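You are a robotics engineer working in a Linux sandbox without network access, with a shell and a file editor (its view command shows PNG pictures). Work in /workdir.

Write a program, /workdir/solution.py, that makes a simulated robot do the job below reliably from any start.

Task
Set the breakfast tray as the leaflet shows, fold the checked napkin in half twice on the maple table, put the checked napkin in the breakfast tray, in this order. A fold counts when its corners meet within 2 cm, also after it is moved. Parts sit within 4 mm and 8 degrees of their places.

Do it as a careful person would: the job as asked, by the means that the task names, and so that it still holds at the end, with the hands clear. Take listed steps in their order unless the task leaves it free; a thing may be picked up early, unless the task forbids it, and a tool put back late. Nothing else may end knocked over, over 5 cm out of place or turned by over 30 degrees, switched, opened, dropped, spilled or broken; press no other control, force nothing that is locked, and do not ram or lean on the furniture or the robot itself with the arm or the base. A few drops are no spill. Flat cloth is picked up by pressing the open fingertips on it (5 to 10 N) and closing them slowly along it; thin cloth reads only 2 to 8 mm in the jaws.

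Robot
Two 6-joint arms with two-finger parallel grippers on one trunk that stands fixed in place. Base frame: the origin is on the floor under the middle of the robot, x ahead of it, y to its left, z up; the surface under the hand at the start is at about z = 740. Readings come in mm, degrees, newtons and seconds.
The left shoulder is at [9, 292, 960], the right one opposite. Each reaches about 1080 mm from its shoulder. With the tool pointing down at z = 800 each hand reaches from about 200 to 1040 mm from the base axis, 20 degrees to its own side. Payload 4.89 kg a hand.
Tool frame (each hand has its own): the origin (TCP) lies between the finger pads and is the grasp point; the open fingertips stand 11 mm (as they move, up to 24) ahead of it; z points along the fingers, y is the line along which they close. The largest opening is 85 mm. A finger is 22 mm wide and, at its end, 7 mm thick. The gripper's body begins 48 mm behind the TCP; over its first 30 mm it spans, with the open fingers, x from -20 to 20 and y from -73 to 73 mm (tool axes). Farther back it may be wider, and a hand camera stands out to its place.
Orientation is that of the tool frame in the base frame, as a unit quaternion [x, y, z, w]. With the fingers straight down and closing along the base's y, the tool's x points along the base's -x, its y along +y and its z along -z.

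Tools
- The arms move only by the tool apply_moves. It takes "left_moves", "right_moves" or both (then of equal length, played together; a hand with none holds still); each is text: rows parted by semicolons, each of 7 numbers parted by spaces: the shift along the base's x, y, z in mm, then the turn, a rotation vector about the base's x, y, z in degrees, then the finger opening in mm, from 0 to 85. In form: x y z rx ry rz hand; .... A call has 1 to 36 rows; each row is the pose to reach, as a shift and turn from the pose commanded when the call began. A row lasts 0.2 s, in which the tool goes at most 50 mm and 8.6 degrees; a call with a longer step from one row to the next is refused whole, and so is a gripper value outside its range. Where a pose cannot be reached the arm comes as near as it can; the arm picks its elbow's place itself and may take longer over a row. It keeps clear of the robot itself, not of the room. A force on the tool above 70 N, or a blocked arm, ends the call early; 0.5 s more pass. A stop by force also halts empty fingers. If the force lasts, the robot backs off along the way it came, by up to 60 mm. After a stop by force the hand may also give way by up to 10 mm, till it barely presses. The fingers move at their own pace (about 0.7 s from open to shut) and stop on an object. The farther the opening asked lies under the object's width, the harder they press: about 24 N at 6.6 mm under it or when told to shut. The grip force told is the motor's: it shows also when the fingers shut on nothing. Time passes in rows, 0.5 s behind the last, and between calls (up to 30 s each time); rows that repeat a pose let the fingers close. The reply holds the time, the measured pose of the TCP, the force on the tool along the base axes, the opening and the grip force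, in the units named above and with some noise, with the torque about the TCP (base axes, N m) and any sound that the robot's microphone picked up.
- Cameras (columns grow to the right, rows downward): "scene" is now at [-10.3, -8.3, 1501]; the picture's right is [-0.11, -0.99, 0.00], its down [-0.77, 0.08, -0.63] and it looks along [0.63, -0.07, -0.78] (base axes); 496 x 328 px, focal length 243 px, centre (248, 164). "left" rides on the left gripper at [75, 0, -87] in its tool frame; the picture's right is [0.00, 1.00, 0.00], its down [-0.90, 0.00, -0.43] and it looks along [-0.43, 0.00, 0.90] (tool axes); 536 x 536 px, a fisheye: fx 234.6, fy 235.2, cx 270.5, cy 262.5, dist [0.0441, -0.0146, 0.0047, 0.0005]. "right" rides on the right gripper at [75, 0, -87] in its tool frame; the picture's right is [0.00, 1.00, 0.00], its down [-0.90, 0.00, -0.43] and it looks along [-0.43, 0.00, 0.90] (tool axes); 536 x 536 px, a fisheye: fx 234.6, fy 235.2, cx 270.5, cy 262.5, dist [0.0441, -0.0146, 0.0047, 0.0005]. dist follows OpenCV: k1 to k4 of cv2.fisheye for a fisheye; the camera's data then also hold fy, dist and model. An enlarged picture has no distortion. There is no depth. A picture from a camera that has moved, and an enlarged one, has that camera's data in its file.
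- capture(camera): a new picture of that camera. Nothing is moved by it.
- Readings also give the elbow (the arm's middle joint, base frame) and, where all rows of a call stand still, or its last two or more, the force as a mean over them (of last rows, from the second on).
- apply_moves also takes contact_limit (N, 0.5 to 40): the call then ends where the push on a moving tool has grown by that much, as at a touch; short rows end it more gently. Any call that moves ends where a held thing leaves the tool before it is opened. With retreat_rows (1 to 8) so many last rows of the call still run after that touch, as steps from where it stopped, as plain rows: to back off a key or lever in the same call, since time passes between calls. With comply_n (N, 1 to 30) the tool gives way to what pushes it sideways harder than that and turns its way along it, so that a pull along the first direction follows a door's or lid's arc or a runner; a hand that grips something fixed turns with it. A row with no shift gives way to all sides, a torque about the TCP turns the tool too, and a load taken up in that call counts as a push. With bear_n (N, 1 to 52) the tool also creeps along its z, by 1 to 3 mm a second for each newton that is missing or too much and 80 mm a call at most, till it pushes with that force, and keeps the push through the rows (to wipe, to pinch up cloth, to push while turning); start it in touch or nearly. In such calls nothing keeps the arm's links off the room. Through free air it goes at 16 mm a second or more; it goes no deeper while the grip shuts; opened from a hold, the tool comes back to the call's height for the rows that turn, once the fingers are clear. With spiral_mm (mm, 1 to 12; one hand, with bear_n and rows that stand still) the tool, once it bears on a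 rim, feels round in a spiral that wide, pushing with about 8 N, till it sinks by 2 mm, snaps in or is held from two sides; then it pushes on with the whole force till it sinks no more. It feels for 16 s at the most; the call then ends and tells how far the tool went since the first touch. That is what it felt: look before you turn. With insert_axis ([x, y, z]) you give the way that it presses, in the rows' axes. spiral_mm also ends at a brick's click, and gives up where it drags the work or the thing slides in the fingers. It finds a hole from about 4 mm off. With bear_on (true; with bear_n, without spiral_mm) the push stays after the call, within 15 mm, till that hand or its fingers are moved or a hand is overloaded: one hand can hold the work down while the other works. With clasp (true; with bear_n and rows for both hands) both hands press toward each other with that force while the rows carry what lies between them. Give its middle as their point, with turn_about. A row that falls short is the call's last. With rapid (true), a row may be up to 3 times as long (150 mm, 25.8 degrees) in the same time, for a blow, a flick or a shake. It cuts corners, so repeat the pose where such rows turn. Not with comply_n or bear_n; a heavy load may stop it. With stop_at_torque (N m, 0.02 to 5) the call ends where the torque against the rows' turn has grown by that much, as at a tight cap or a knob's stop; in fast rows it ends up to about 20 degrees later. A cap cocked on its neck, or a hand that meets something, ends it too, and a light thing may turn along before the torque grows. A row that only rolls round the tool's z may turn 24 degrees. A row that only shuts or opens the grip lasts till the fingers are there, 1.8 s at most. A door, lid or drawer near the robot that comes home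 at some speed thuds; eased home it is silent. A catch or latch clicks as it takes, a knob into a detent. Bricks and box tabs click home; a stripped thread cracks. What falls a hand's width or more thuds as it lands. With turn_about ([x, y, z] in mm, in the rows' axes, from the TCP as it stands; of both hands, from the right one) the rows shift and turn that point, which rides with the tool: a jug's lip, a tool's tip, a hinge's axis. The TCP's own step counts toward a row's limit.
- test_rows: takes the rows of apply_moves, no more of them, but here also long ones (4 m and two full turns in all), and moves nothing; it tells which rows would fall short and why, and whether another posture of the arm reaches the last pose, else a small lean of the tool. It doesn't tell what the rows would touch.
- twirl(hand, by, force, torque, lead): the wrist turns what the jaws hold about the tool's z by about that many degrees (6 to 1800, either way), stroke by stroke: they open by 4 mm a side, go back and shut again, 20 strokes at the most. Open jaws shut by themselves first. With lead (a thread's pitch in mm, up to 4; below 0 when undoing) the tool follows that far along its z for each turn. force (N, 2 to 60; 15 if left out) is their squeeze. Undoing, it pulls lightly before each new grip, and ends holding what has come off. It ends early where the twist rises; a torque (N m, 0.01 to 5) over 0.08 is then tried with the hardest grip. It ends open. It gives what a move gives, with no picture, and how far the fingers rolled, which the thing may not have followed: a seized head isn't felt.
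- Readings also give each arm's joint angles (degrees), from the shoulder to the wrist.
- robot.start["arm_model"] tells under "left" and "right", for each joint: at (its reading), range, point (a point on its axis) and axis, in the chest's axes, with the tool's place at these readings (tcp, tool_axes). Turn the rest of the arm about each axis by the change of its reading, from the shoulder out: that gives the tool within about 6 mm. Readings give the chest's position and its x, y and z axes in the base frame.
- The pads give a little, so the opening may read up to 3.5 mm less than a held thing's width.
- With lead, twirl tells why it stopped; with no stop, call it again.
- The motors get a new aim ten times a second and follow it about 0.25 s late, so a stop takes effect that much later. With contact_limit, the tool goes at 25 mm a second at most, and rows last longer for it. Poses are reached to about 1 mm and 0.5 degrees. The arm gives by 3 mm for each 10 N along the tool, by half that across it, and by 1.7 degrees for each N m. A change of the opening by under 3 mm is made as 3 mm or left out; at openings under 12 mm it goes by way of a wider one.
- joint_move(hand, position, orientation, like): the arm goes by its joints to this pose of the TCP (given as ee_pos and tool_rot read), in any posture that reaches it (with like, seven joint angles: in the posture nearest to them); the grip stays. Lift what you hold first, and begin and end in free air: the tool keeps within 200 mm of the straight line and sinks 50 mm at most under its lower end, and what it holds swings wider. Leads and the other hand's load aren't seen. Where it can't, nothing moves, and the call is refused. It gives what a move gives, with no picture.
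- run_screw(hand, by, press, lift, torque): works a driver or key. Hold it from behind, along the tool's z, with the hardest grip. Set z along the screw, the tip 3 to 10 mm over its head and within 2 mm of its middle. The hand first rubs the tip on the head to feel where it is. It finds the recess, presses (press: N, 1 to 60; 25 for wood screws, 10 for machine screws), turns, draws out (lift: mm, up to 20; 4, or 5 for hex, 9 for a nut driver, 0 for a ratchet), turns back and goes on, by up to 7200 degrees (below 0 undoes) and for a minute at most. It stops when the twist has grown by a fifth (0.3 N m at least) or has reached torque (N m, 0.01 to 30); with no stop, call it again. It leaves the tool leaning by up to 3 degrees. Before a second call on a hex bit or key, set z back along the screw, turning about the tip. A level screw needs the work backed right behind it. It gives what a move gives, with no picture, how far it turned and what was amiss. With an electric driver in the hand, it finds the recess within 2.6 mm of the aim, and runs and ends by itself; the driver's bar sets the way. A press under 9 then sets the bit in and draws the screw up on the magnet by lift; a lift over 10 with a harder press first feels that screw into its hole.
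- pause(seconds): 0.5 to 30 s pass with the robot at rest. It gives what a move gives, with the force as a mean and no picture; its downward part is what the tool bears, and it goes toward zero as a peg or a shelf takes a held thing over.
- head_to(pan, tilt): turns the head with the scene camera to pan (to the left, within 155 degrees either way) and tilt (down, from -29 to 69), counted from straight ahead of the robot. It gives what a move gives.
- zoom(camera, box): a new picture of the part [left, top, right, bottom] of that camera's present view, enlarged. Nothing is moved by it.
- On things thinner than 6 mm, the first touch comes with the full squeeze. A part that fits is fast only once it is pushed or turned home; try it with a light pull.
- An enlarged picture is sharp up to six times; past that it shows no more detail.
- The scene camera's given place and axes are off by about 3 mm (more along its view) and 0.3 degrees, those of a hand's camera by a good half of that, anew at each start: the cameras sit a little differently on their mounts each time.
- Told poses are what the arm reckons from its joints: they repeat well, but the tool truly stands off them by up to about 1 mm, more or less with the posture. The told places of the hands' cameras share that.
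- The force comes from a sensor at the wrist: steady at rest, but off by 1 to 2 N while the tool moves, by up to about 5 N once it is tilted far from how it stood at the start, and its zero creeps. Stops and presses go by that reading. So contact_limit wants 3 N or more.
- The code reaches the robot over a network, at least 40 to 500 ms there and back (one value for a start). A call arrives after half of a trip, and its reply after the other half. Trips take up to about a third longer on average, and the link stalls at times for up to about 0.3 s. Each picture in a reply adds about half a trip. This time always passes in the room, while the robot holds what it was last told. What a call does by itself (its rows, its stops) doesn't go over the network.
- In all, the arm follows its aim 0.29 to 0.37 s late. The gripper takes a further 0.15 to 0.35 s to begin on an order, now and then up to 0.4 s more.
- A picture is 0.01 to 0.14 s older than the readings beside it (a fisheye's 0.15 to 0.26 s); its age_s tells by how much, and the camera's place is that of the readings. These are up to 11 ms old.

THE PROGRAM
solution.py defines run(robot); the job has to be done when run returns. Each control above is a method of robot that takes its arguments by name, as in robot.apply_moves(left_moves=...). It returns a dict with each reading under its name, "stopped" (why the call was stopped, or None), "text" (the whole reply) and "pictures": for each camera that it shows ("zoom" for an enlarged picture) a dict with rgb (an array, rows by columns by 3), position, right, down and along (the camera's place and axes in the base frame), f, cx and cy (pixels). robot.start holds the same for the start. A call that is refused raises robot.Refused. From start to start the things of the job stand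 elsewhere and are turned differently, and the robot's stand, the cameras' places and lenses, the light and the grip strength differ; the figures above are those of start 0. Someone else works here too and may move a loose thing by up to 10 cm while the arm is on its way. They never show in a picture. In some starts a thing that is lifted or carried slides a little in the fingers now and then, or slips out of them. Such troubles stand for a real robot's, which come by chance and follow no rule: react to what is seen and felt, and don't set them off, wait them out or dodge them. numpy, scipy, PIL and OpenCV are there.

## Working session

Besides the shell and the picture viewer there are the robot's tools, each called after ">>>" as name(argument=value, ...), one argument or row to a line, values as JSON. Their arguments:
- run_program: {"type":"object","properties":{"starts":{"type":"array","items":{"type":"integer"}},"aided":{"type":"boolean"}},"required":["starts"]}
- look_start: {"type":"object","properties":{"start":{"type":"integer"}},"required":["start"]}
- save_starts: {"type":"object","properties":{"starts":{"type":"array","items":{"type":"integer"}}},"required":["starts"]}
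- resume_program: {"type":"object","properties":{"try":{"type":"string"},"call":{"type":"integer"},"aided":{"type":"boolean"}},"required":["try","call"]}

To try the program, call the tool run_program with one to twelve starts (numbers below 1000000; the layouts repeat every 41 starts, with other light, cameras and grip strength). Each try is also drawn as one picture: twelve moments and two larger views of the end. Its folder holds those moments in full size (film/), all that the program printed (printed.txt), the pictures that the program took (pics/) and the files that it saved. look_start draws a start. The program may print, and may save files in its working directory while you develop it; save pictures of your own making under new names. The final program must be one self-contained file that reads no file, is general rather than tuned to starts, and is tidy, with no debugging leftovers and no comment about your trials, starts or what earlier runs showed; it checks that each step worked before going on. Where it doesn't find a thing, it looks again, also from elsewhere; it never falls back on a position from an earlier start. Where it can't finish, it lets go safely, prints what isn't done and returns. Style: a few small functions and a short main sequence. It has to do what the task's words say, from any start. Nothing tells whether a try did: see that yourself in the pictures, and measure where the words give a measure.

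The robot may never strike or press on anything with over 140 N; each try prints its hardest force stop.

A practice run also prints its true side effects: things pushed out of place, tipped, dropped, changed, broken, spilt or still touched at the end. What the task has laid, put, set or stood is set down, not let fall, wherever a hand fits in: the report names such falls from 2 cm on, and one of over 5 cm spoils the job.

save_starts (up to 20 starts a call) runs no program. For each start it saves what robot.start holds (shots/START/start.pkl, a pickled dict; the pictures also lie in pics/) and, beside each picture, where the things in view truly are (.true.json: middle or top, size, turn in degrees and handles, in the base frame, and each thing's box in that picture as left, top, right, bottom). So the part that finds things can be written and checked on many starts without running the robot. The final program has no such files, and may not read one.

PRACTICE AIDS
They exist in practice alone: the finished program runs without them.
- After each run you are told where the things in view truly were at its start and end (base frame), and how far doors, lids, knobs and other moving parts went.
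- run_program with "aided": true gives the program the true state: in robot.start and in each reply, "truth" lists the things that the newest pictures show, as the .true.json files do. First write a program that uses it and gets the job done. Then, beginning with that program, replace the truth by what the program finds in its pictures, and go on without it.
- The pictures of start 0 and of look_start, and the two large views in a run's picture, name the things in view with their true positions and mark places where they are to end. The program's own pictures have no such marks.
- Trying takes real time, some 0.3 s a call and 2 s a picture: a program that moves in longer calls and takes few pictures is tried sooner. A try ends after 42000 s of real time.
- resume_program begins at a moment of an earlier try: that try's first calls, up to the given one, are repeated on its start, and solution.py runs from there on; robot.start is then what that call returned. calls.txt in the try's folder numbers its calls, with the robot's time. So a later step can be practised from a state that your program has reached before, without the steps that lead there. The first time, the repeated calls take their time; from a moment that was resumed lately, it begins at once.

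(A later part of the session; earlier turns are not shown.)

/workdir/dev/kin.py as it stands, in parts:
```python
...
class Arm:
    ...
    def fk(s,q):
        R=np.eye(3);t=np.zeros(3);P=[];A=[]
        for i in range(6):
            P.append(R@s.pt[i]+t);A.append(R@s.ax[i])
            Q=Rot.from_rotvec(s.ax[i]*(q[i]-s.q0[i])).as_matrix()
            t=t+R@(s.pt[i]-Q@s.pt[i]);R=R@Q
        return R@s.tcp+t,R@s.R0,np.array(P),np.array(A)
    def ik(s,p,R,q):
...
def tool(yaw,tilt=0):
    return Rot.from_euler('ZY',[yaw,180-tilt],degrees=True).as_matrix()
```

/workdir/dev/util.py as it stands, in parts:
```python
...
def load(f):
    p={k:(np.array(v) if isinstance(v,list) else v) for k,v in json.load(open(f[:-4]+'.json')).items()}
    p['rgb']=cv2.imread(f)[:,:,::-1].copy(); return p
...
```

View /workdir/runs/008_start1/film.png

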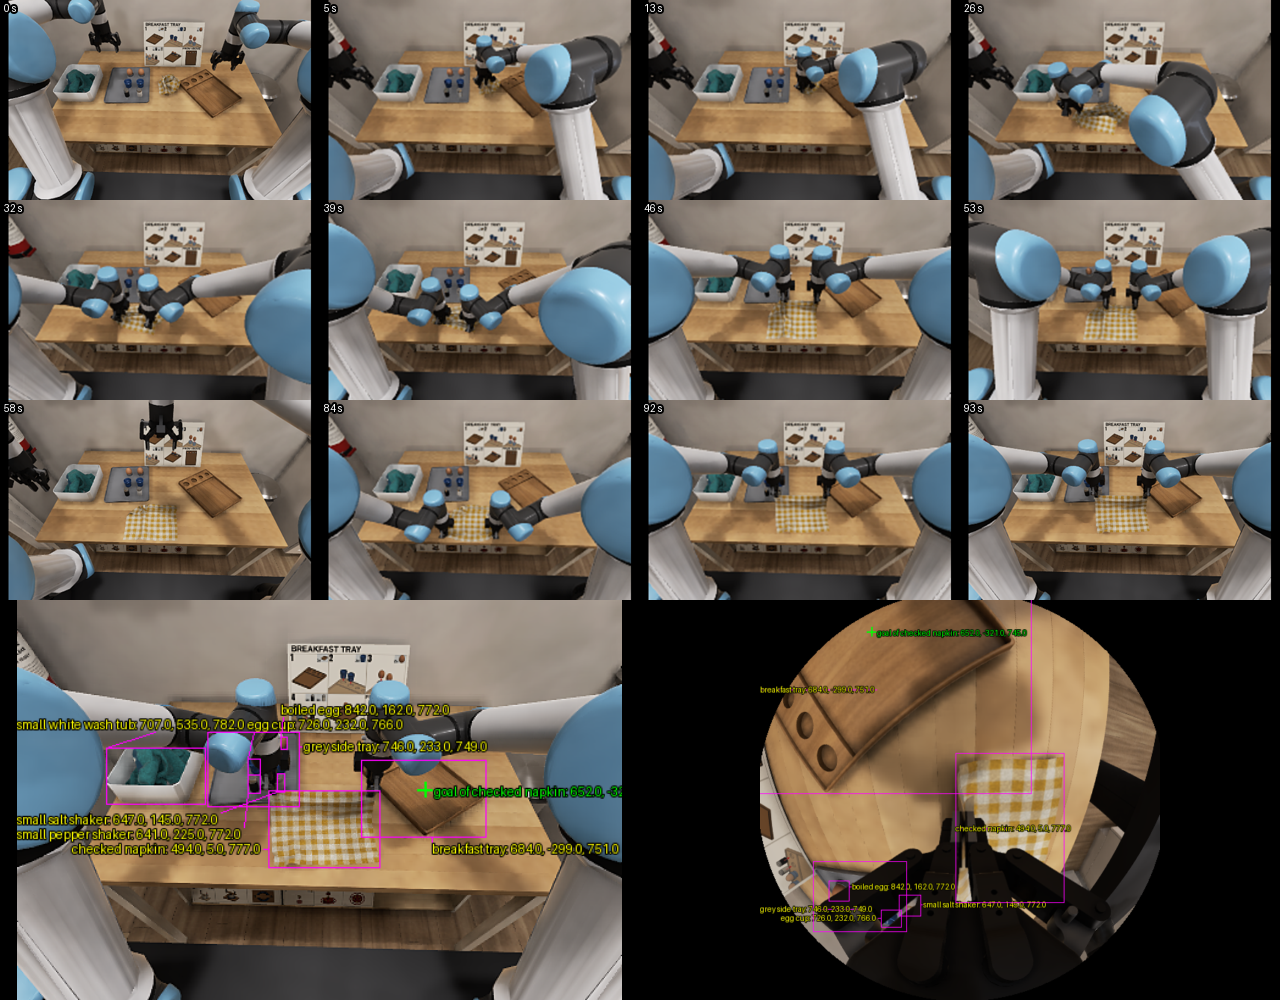

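```bash
cd /workdir; cat dev/views.py dev/tips.py dev/fake.py; python dev/views.py 007 200 8; python - <<'E'
import json
t=json.load(open('shots/0/pics/000_scene.true.json'))
for x in (t if isinstance(t,list) else t.get('things',t)):
    if 'napkin' in x['name'] or 'breakfast' in x['name']: print(x)
E
```

```text
import sys; sys.path.insert(0,'dev')
from util import *
# usage: views.py RUNNO size cols [starts...]  : the v*.png of each start in rows
no,S,cols=sys.argv[1],int(sys.argv[2]),int(sys.argv[3]); only=sys.argv[4:]; ims=[]
for d in runs(no):
    s=d.split('start')[1]
    if only and s not in only: continue
    row=[label(cv2.resize(cv2.imread(f)[:,:,::-1],(S,S),interpolation=cv2.INTER_AREA),'     '+s) for f in sorted(glob.glob(d+'/v*.png'))]
    ims+=row+[np.zeros((S,S,3),np.uint8)]*(-len(row)%cols)
save(ims,cols)
import sys; sys.path.insert(0,'dev')
from util import *
# usage: tips.py RUNNO size cols tags(comma) [starts...]
no,S,cols,tags=sys.argv[1],int(sys.argv[2]),int(sys.argv[3]),sys.argv[4].split(','); only=sys.argv[5:]; ims=[]
for d in runs(no):
    s=d.split('start')[1]
    if only and s not in only: continue
    row=[]; LL=pickle.load(open(d+'/log.pkl','rb'))
    for l in pickle.load(open(d+'/log.pkl','rb')):
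        n=l['npics']+len(pics(d))-max(x['npics'] for x in LL)
        if l['tag'] in tags:
            im=cv2.imread(pics(d)[n-1])[:,:,::-1].astype(float); im=(255*(im/255)**0.7).astype(np.uint8)
            row.append(label(cv2.resize(im,(S,S),interpolation=cv2.INTER_AREA),f"{s} {l['call']} {l['tag']} {l['w']['right']}"))
    ims+=row+[np.zeros((S,S,3),np.uint8)]*(-len(row)%cols)
save(ims,cols)
"""kinematic stand-in to catch typos: python dev/fake.py START"""
import sys,pickle,json,os,numpy as np,importlib.util,tempfile
from scipy.spatial.transform import Rotation as Rot
sys.path.insert(0,'/workdir/dev'); from kin import Arm
class Fake:
    class Refused(Exception): pass
    def __init__(s,n):
        s.start=pickle.load(open(f'/workdir/shots/{n}/start.pkl','rb')); s.r=dict(s.start); s.r["stopped"]=None; s.r["right_ft_force"]=[0,0,0]
        s.start['truth']=json.load(open(f'/workdir/shots/{n}/pics/000_scene.true.json'))['things']
        s.arm={h:Arm(s.start['arm_model'][h],np.array([0,0,960.])) for h in ('left','right')}; s.q={h:s.arm[h].q0.copy() for h in s.arm}
        s.mount={h:(np.array(s.r[h+'_ee_pos']),Rot.from_quat(s.r[h+'_tool_rot'])) for h in s.arm}; s.scene=None
    def apply_moves(s,**k):
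        r=dict(s.r)
        for h in s.arm:
            if h+'_moves' not in k: continue
            T=np.array([[float(v) for v in row.split()] for row in k[h+'_moves'].split(';')]); assert len(T)<=36
            p0,R0=np.array(r[h+'_ee_pos']),Rot.from_quat(r[h+'_tool_rot']); p,R=p0,R0; m=3 if k.get('rapid') else 1
            for t in T:
                p1,R1=p0+t[:3],Rot.from_rotvec(t[3:6],degrees=True)*R0
                assert np.linalg.norm(p1-p)<=50*m and np.degrees((R1*R.inv()).magnitude())<=8.6*m and 0<=t[6]<=85,(t,k); p,R=p1,R1
                q,ok=s.arm[h].ik(p,R.as_matrix(),s.q[h])
                if ok: s.q[h]=q
                if not ok or (q<s.arm[h].lim[:,0]).any() or (q>s.arm[h].lim[:,1]).any(): print('UNREACHABLE',h,p.round(),ok,np.degrees(q).round())
            if 'contact_limit' in k: p[2]=max(p[2],765)
            r[h+'_ee_pos'],r[h+'_tool_rot'],r[h+'_gripper_width']=list(p),list(R.as_quat()),t[6]+3.8
        r['time_s']=round(r['time_s']+len(T)*.2+.7,1); s.r=r; return r
    def pause(s,seconds): return s.r
    def head_to(s,**k): return s.r
    def test_rows(s,**k): return dict(text='')
    def pic(s,camera):
        p=dict(s.start['pictures'][camera])
        if s.scene and camera!='scene': p=s.scene(s,camera)
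        elif camera!='scene': p=dict(s.start['pictures']['scene'])
        return p
    def capture(s,camera): return dict(s.r,pictures={camera:s.start['pictures'][camera]})
    def zoom(s,camera,box):
        assert box[0]<box[2] and box[1]<box[3],box
        return dict(s.r,pictures={'zoom':s.pic(camera)})
def square(centre,yaw,size=(293,293),edge=332):
    """a drawn top view of a flat napkin"""
    n=1600; a=(np.arange(n)-n/2); X=700-a[:,None]+0*a; Y=-100-a[None,:]+0*a[:,None]; c,s_=np.cos(np.radians(yaw)),np.sin(np.radians(yaw))
    u=(X-centre[0])*c+(Y-centre[1])*s_+size[0]/2; v=-(X-centre[0])*s_+(Y-centre[1])*c+size[1]/2
    k=((np.cos((u-4.4)*2*np.pi/33.5)>0)*1+(np.cos((v-4.4)*2*np.pi/33.5)>0))/2
    col=np.array([185,170,150.])*(1-k[...,None])+np.array([175,125,45.])*k[...,None]
    im=np.where(((u>0)&(u<size[0])&(v>0)&(v<size[1]))[...,None],col,np.array([180,142,100.]))+np.random.randn(n,n,3)*2
    return dict(rgb=im.clip(0,255).astype(np.uint8),position=np.array([700,-100,100742.]),right=np.array([0,-1.,0]),down=np.array([-1.,0,0]),along=np.array([0,0,-1.]),f=1e5,cx=n/2,cy=n/2)
if __name__=='__main__':
    spec=importlib.util.spec_from_file_location('sol','/workdir/solution.py'); m=importlib.util.module_from_spec(spec); spec.loader.exec_module(m)
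    os.chdir(tempfile.mkdtemp()); f=Fake(int(sys.argv[1])); tb=[t for t in f.start['truth'] if t['name']=='maple table'][0]['top']
    N=[t for t in f.start['truth'] if 'napkin' in t['name']][0]; e=tb[0]-390; flat=square((e+186,tb[1]),0); heap=square(N['centre'],30,(120,120))
    f.scene=lambda s,c: heap if s.r['right_ee_pos'][0]>680 else flat
    N['own_corners']=[[e+25,tb[1]+130,741],[e+25,tb[1]-130,741],[e+30,tb[1]-130,745],[e+30,tb[1]+130,745]]
    m.run(f)
{'name': 'breakfast tray', 'centre': [704.0, -436.0, 751.0], 'size': [250.0, 330.0, 22.0], 'yaw': -14.0, 'tilt': 0, 'foot_top_z': [740.0, 762.0], 'box': [287, 115, 371, 165]}
{'name': 'checked napkin', 'centre': [800.0, -199.0, 763.0], 'corners': [[756.0, -267.0, 741.0], [856.0, -261.0, 741.0], [850.0, -143.0, 749.0], [730.0, -129.0, 750.0]], 'top_z': 806.0, 'own_corners': [[850.0, -143.0, 749.0], [838.0, -255.0, 741.0], [856.0, -261.0, 741.0], [728.0, -199.0, 741.0]], 'lies_open': 0.2, 'box': [252, 113, 285, 140]}
{'name': 'breakfast tray', 'top': [694.0, -474.0, 745.0], 'size': [236.0, 238.0], 'yaw': -14.0}
```

View /workdir/view/a.png

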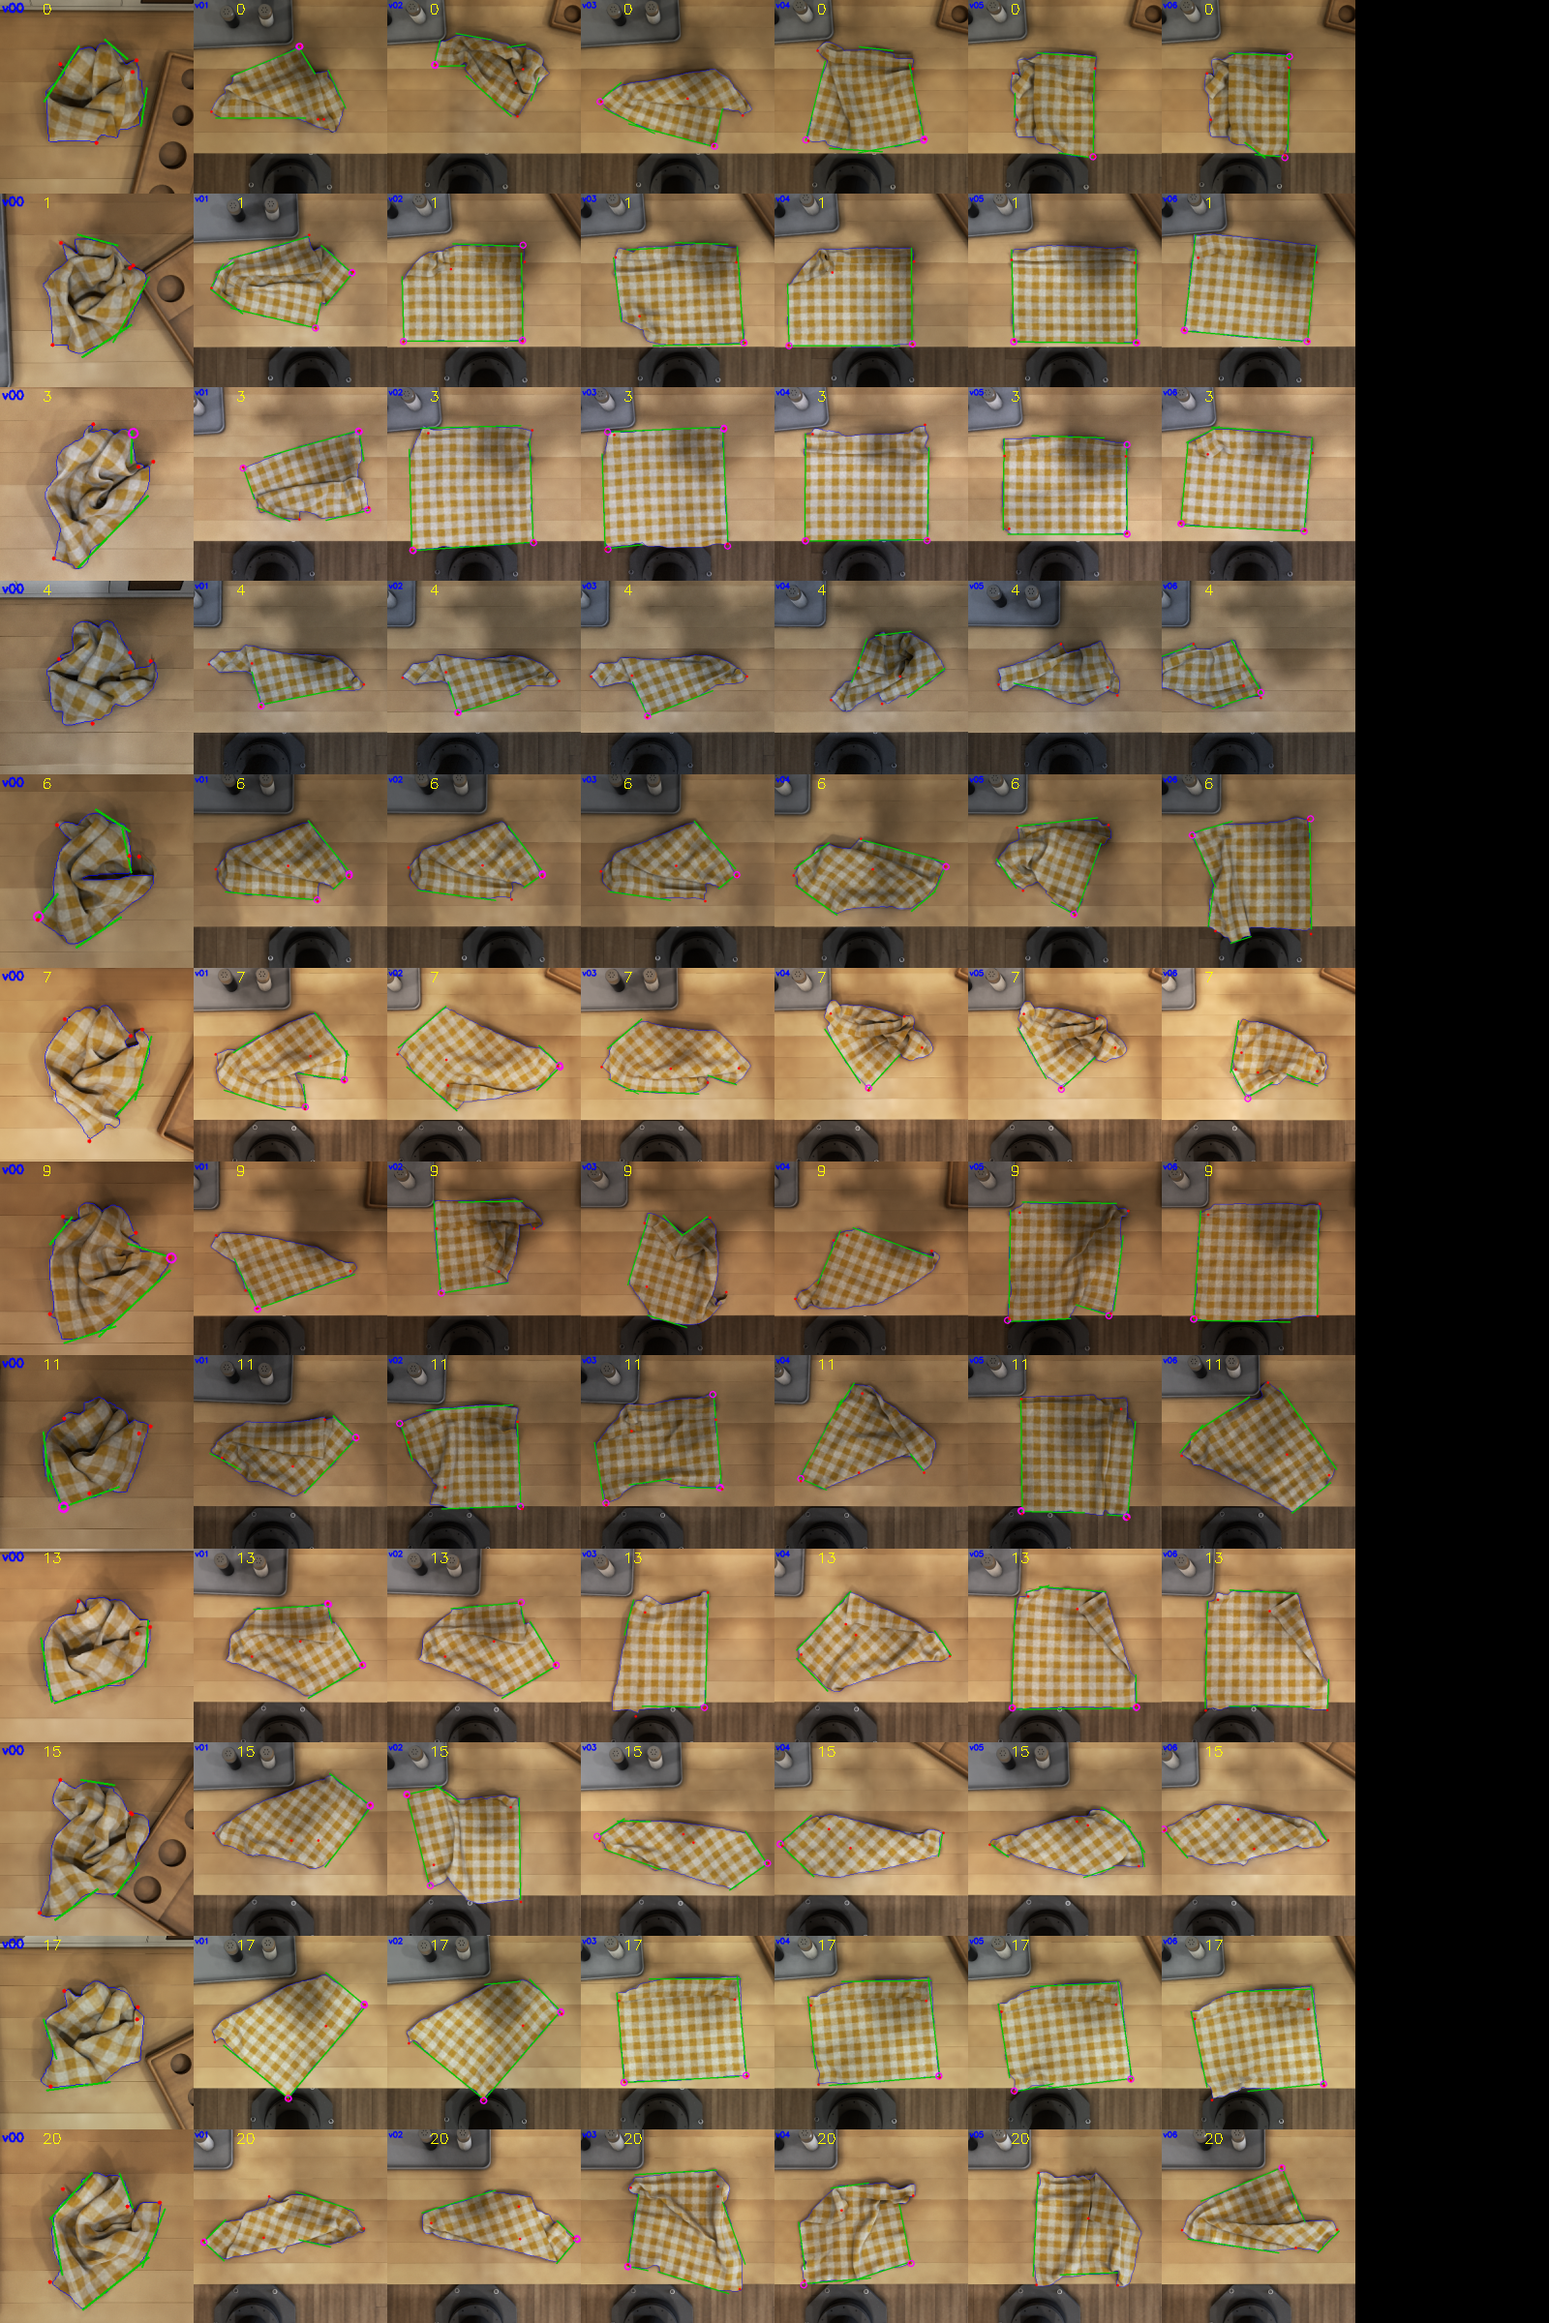

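```bash
cd /workdir; python - <<'E'
import pickle,numpy as np,json
s=pickle.load(open('shots/0/start.pkl','rb'))
for h in ('left','right'):
    m=s['arm_model'][h]
    for j in m['joints']: print(h,j)
    print({k:v for k,v in m.items() if k!='joints'})
for n in range(0,40):
    T=json.load(open(f'shots/{n}/pics/000_scene.true.json'))['things']
    g=lambda nm,k:[t for t in T if t['name']==nm and k in t][0]
    tb=np.array(g('maple table','top')['top'][:2]); b=g('breakfast tray','centre'); 
    c=np.array(b['centre'][:2])-tb+(390,0); a=np.radians(b['yaw']); u=np.array([np.cos(a),np.sin(a)]); v=np.array([-u[1],u[0]])
    C=np.array([c+i*125*u+j*165*v for i in(-1,1) for j in(-1,1)])
    try: sd=np.array(g('grey side tray','centre')['centre'][:2])-tb+(390,0); sy=g('grey side tray','centre')['yaw']
    except: sd=None; sy=None
    print(n,tb,'tray',c,b['yaw'],'near',C[C[:,0].argmin()].round(),'left',C[C[:,1].argmax()].round(),'side',sd,sy)
E
cat dev/kin.py
```

```text
import numpy as np
from scipy.spatial.transform import Rotation as Rot
class Arm:
    def __init__(s,m,chest):
        k=[0,1,3,4,5,6]
        s.q0=np.radians(np.array(m['at'])[k]); s.lim=np.radians(np.array(m['range'])[k])
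        s.pt=np.array(m['point'])[k]+chest; s.ax=np.array(m['axis'])[k]; s.ax/=np.linalg.norm(s.ax,axis=1)[:,None]
        s.tcp=np.array(m['tcp'])+chest; s.R0=Rot.from_matrix(np.array(m['tool_axes']).T).as_matrix()
    def fk(s,q):
        R=np.eye(3);t=np.zeros(3);P=[];A=[]
        for i in range(6):
            P.append(R@s.pt[i]+t);A.append(R@s.ax[i])
            Q=Rot.from_rotvec(s.ax[i]*(q[i]-s.q0[i])).as_matrix()
            t=t+R@(s.pt[i]-Q@s.pt[i]);R=R@Q
        return R@s.tcp+t,R@s.R0,np.array(P),np.array(A)
    def ik(s,p,R,q):
        q=q.copy()
        for it in range(60):
            p1,R1,P,A=s.fk(q)
            e=np.r_[p-p1,300*Rot.from_matrix(R@R1.T).as_rotvec()]
            if np.linalg.norm(e)<0.3: return q,True
            J=np.r_[np.cross(A,p1-P).T,300*A.T]
            d=np.linalg.solve(J.T@J+100*np.eye(6),J.T@e)
            q+=d*min(1,0.4/np.abs(d).max())
        return q,False
def tool(yaw,tilt=0):
    return Rot.from_euler('ZY',[yaw,180-tilt],degrees=True).as_matrix()Traceback (most recent call last):
  File "<stdin>", line 5, in <module>
KeyError: 'joints'
```

```bash
cd /workdir; python - <<'E'
import pickle,numpy as np,json
s=pickle.load(open('shots/0/start.pkl','rb'))
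for h in ('left','right'):
    m=s['arm_model'][h]; print(h,m['at'],m['range'],np.round(m['point']).tolist())
for n in range(0,40):
    T=json.load(open(f'shots/{n}/pics/000_scene.true.json'))['things']
    g=lambda nm,k:[t for t in T if t['name']==nm and k in t][0]
    try:
      tb=np.array(g('maple table','top')['top'][:2]); b=g('breakfast tray','centre'); 
      c=np.array(b['centre'][:2])-tb+(390,0); a=np.radians(b['yaw']); u=np.array([np.cos(a),np.sin(a)]); v=np.array([-u[1],u[0]])
      C=np.array([c+i*125*u+j*165*v for i in(-1,1) for j in(-1,1)])
      sd=np.array(g('grey side tray','centre')['centre'][:2])-tb+(390,0); sy=g('grey side tray','centre')['yaw']
    except: continue
    f=lambda v:' '.join(f'{x:.0f}' for x in np.atleast_1d(v))
    print(n,f(tb),'| tray',f(c),f(b['yaw']),'| near',f(C[C[:,0].argmin()]),'| left',f(C[C[:,1].argmax()]),'| side',f(sd),f(sy))
E
```

```text
left [21.75, 13.74, 0.0, 86.63, 100.37, 89.99, 21.75] [[-170.0, 170.0], [-95.0, 112.0], [0.0, 0.0], [2.0, 164.0], [-66.0, 273.0], [-170.0, 170.0], [-175.0, 175.0]] [[60.0, 420.0, 0.0], [9.0, 292.0, 0.0], [9.0, 292.0, 0.0], [151.0, 376.0, 413.0], [509.0, 233.0, 342.0], [462.0, 115.0, 342.0], [555.0, 78.0, 242.0]]
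right [-18.1, -5.57, 0.0, 110.39, 104.8, 89.93, -18.05] [[-170.0, 170.0], [-95.0, 112.0], [0.0, 0.0], [2.0, 164.0], [-66.0, 273.0], [-170.0, 170.0], [-175.0, 175.0]] [[60.0, -420.0, 0.0], [103.0, -289.0, 0.0], [103.0, -289.0, 0.0], [23.0, -400.0, 423.0], [383.0, -518.0, 323.0], [423.0, -398.0, 323.0], [518.0, -428.0, 223.0]]
0 722 -90 | tray 372 -346 -14 | near 211 -476 | left 291 -156 | side 405 232 -87
1 722 10 | tray 352 -309 -56 | near 145 -298 | left 419 -113 | side 406 218 -88
2 722 -40 | tray 485 -482 79 | near 299 -573 | left 347 -328 | side 410 218 -89
3 722 -40 | tray 520 -446 -94 | near 347 -559 | left 364 -310 | side 402 247 -87
5 722 10 | tray 346 -308 -112 | near 146 -362 | left 240 -130 | side 402 236 -91
6 722 10 | tray 530 -461 80 | near 346 -555 | left 389 -309 | side 422 225 -91
7 772 -190 | tray 372 -401 154 | near 187 -495 | left 332 -198 | side 414 236 -89
9 722 -90 | tray 401 -369 -94 | near 228 -482 | left 245 -233 | side 406 251 -90
10 722 10 | tray 358 -324 -119 | near 153 -353 | left 274 -135 | side 409 226 -93
11 772 -190 | tray 424 -448 89 | near 257 -570 | left 261 -320 | side 402 224 -92
12 722 -140 | tray 395 -406 -22 | near 217 -512 | left 341 -206 | side 397 237 -91
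13 772 -140 | tray 305 -433 -94 | near 132 -546 | left 149 -297 | side 407 239 -92
14 722 -140 | tray 392 -319 -90 | near 227 -194 | left 227 -194 | side 408 228 -88
15 772 -190 | tray 377 -344 -34 | near 181 -411 | left 366 -137 | side 406 230 -88
16 722 -90 | tray 385 -360 -6 | near 243 -511 | left 278 -183 | side 411 228 -95
17 722 -90 | tray 391 -349 28 | near 203 -262 | left 424 -145 | side 410 228 -86
18 722 -90 | tray 348 -404 -30 | near 157 -484 | left 322 -199 | side 398 219 -87
19 722 -90 | tray 362 -355 -141 | near 161 -305 | left 355 -148 | side 407 226 -82
20 772 -140 | tray 328 -457 -74 | near 135 -382 | left 452 -291 | side 425 220 -90
21 722 -90 | tray 359 -324 -95 | near 184 -434 | left 206 -185 | side 425 220 -90
22 722 -90 | tray 372 -366 -29 | near 183 -450 | left 343 -161 | side 425 220 -90
24 722 -90 | tray 358 -309 -98 | near 177 -410 | left 212 -162 | side 398 256 -91
26 722 -40 | tray 361 -388 -97 | near 182 -492 | left 212 -244 | side 401 211 -85
27 722 -90 | tray 358 -354 -55 | near 151 -346 | left 421 -157 | side 401 240 -93
28 772 -90 | tray 391 -385 33 | near 196 -315 | left 406 -179 | side 402 229 -88
29 722 -140 | tray 536 -481 74 | near 343 -556 | left 412 -315 | side 407 230 -91
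30 772 -90 | tray 360 -352 -176 | near 224 -196 | left 473 -179 | side 416 242 -87
31 722 -90 | tray 362 -343 -147 | near 167 -273 | left 377 -137 | side 412 232 -88
32 722 -90 | tray 388 -360 -95 | near 213 -470 | left 235 -221 | side 411 237 -89
33 722 -140 | tray 381 -322 -97 | near 202 -426 | left 232 -178 | side 419 230 -90
34 722 -90 | tray 470 -473 82 | near 289 -574 | left 324 -326 | side 425 220 -90
35 722 -140 | tray 369 -440 -105 | near 177 -518 | left 242 -277 | side 414 237 -90
36 772 -90 | tray 390 -343 167 | near 231 -476 | left 305 -154 | side 401 222 -86
37 722 -140 | tray 413 -398 -13 | near 254 -531 | left 328 -209 | side 402 243 -88
38 722 -40 | tray 524 -472 100 | near 340 -378 | left 665 -320 | side 409 226 -91
39 722 -90 | tray 375 -361 -74 | near 182 -286 | left 499 -195 | side 422 222 -90
```

```bash
cd /workdir; for s in 1 7 12; do grep -A1 -E '^(90|-90) ' runs/009_start$s/printed.txt | cut -c1-420 | head -3; done; python - <<'E'
import sys,pickle,numpy as np; sys.path.insert(0,'dev')
from kin import *
s=pickle.load(open('shots/0/start.pkl','rb'))
for h,p,ys in (('left',(500,-100),(0,-90,-180)),('right',(500,-100),(0,90,180)),('right',(500,-330),(0,90,180))):
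    a=Arm(s['arm_model'][h],np.array([0,0,960.])); q=a.q0
    for y0,y1 in zip((0,)+ys,ys):
        for y in np.linspace(y0,y1,6): q,ok=a.ik(np.array([*p,765.]),tool(y),q)
        print(h,p,y1,np.degrees(q).round(),a.fk(q)[2][2:].round().tolist())
E
```

```text
90 left hand would fall short: row 2 (row 2: the arm would meet the other arm; short by 30.0 mm and 0.0 degrees; another posture of the arm reaches the last pose)
right hand would fall short: row 2 (row 2: the arm would meet the other arm; short by 29.0 mm and 0.0 degrees; another posture of the arm reaches the last pose) 
-90 left hand would fall short: row 2 (row 2: the arm would meet the other arm; short by 45.0 mm and 0.0 degrees; another posture of the arm reaches the last pose)
90 right hand would fall short: row 1, 2, 3 (row 1: joint 6 at its end (1 is at the shoulder); short by 15.0 mm and 7.0 degrees; another posture of the arm reaches the last pose) 
-90 left hand would fall short: row 2 (row 2: the arm would meet the other arm; short by 11.0 mm and 0.0 degrees; another posture of the arm reaches the last pose)
right hand would fall short: row 2 (row 2: the arm would meet the other arm; short by 11.0 mm and 0.0 degrees; another posture of the arm reaches the last pose) 
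90 left hand would fall short: row 2 (row 2: the arm would meet the other arm; short by 30.0 mm and 0.0 degrees; another posture of the arm reaches the last pose)
right hand would fall short: row 1, 2 (row 1: joint 6 at its end (1 is at the shoulder); short by 4.0 mm and 2.0 degrees; another posture of the arm reaches the last pose 
-90 left hand would fall short: row 2 (row 2: the arm would meet the other arm; short by 11.0 mm and 0.0 degrees; another posture of the arm reaches the last pose)
left (500, -100) 0 [ 38.  42.  92. 133.  90.  38.] [[278.0, 238.0, 1277.0], [501.0, 62.0, 1007.0], [422.0, -38.0, 1007.0], [500.0, -100.0, 907.0]]
left (500, -100) -90 [ 38.  42.  92. 133.  90. -52.] [[278.0, 238.0, 1277.0], [501.0, 62.0, 1007.0], [422.0, -38.0, 1007.0], [500.0, -100.0, 907.0]]
left (500, -100) -180 [  38.   42.   92.  133.   90. -142.] [[278.0, 238.0, 1277.0], [501.0, 62.0, 1007.0], [422.0, -38.0, 1007.0], [500.0, -100.0, 907.0]]
right (500, -100) 0 [ 22.  29. 117. 146.  90.  22.] [[250.0, -337.0, 1331.0], [454.0, -255.0, 1007.0], [407.0, -137.0, 1007.0], [500.0, -100.0, 907.0]]
right (500, -100) 90 [ 22.  29. 117. 146.  90. -68.] [[250.0, -337.0, 1331.0], [454.0, -255.0, 1007.0], [407.0, -137.0, 1007.0], [500.0, -100.0, 907.0]]
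right (500, -100) 180 [  22.   29.  117.  146.   90. -158.] [[250.0, -337.0, 1331.0], [454.0, -255.0, 1007.0], [407.0, -137.0, 1007.0], [500.0, -100.0, 907.0]]
right (500, -330) 0 [ -6.  21. 132. 153.  90.  -6.] [[212.0, -428.0, 1357.0], [388.0, -446.0, 1007.0], [400.0, -320.0, 1007.0], [500.0, -330.0, 907.0]]
right (500, -330) 90 [ -6.  21. 132. 153.  90. -96.] [[212.0, -428.0, 1357.0], [388.0, -446.0, 1007.0], [401.0, -320.0, 1007.0], [500.0, -330.0, 907.0]]
right (500, -330) 180 [  -6.   21.  132.  153.   90. -186.] [[212.0, -428.0, 1357.0], [388.0, -446.0, 1007.0], [400.0, -320.0, 1007.0], [500.0, -330.0, 907.0]]
```

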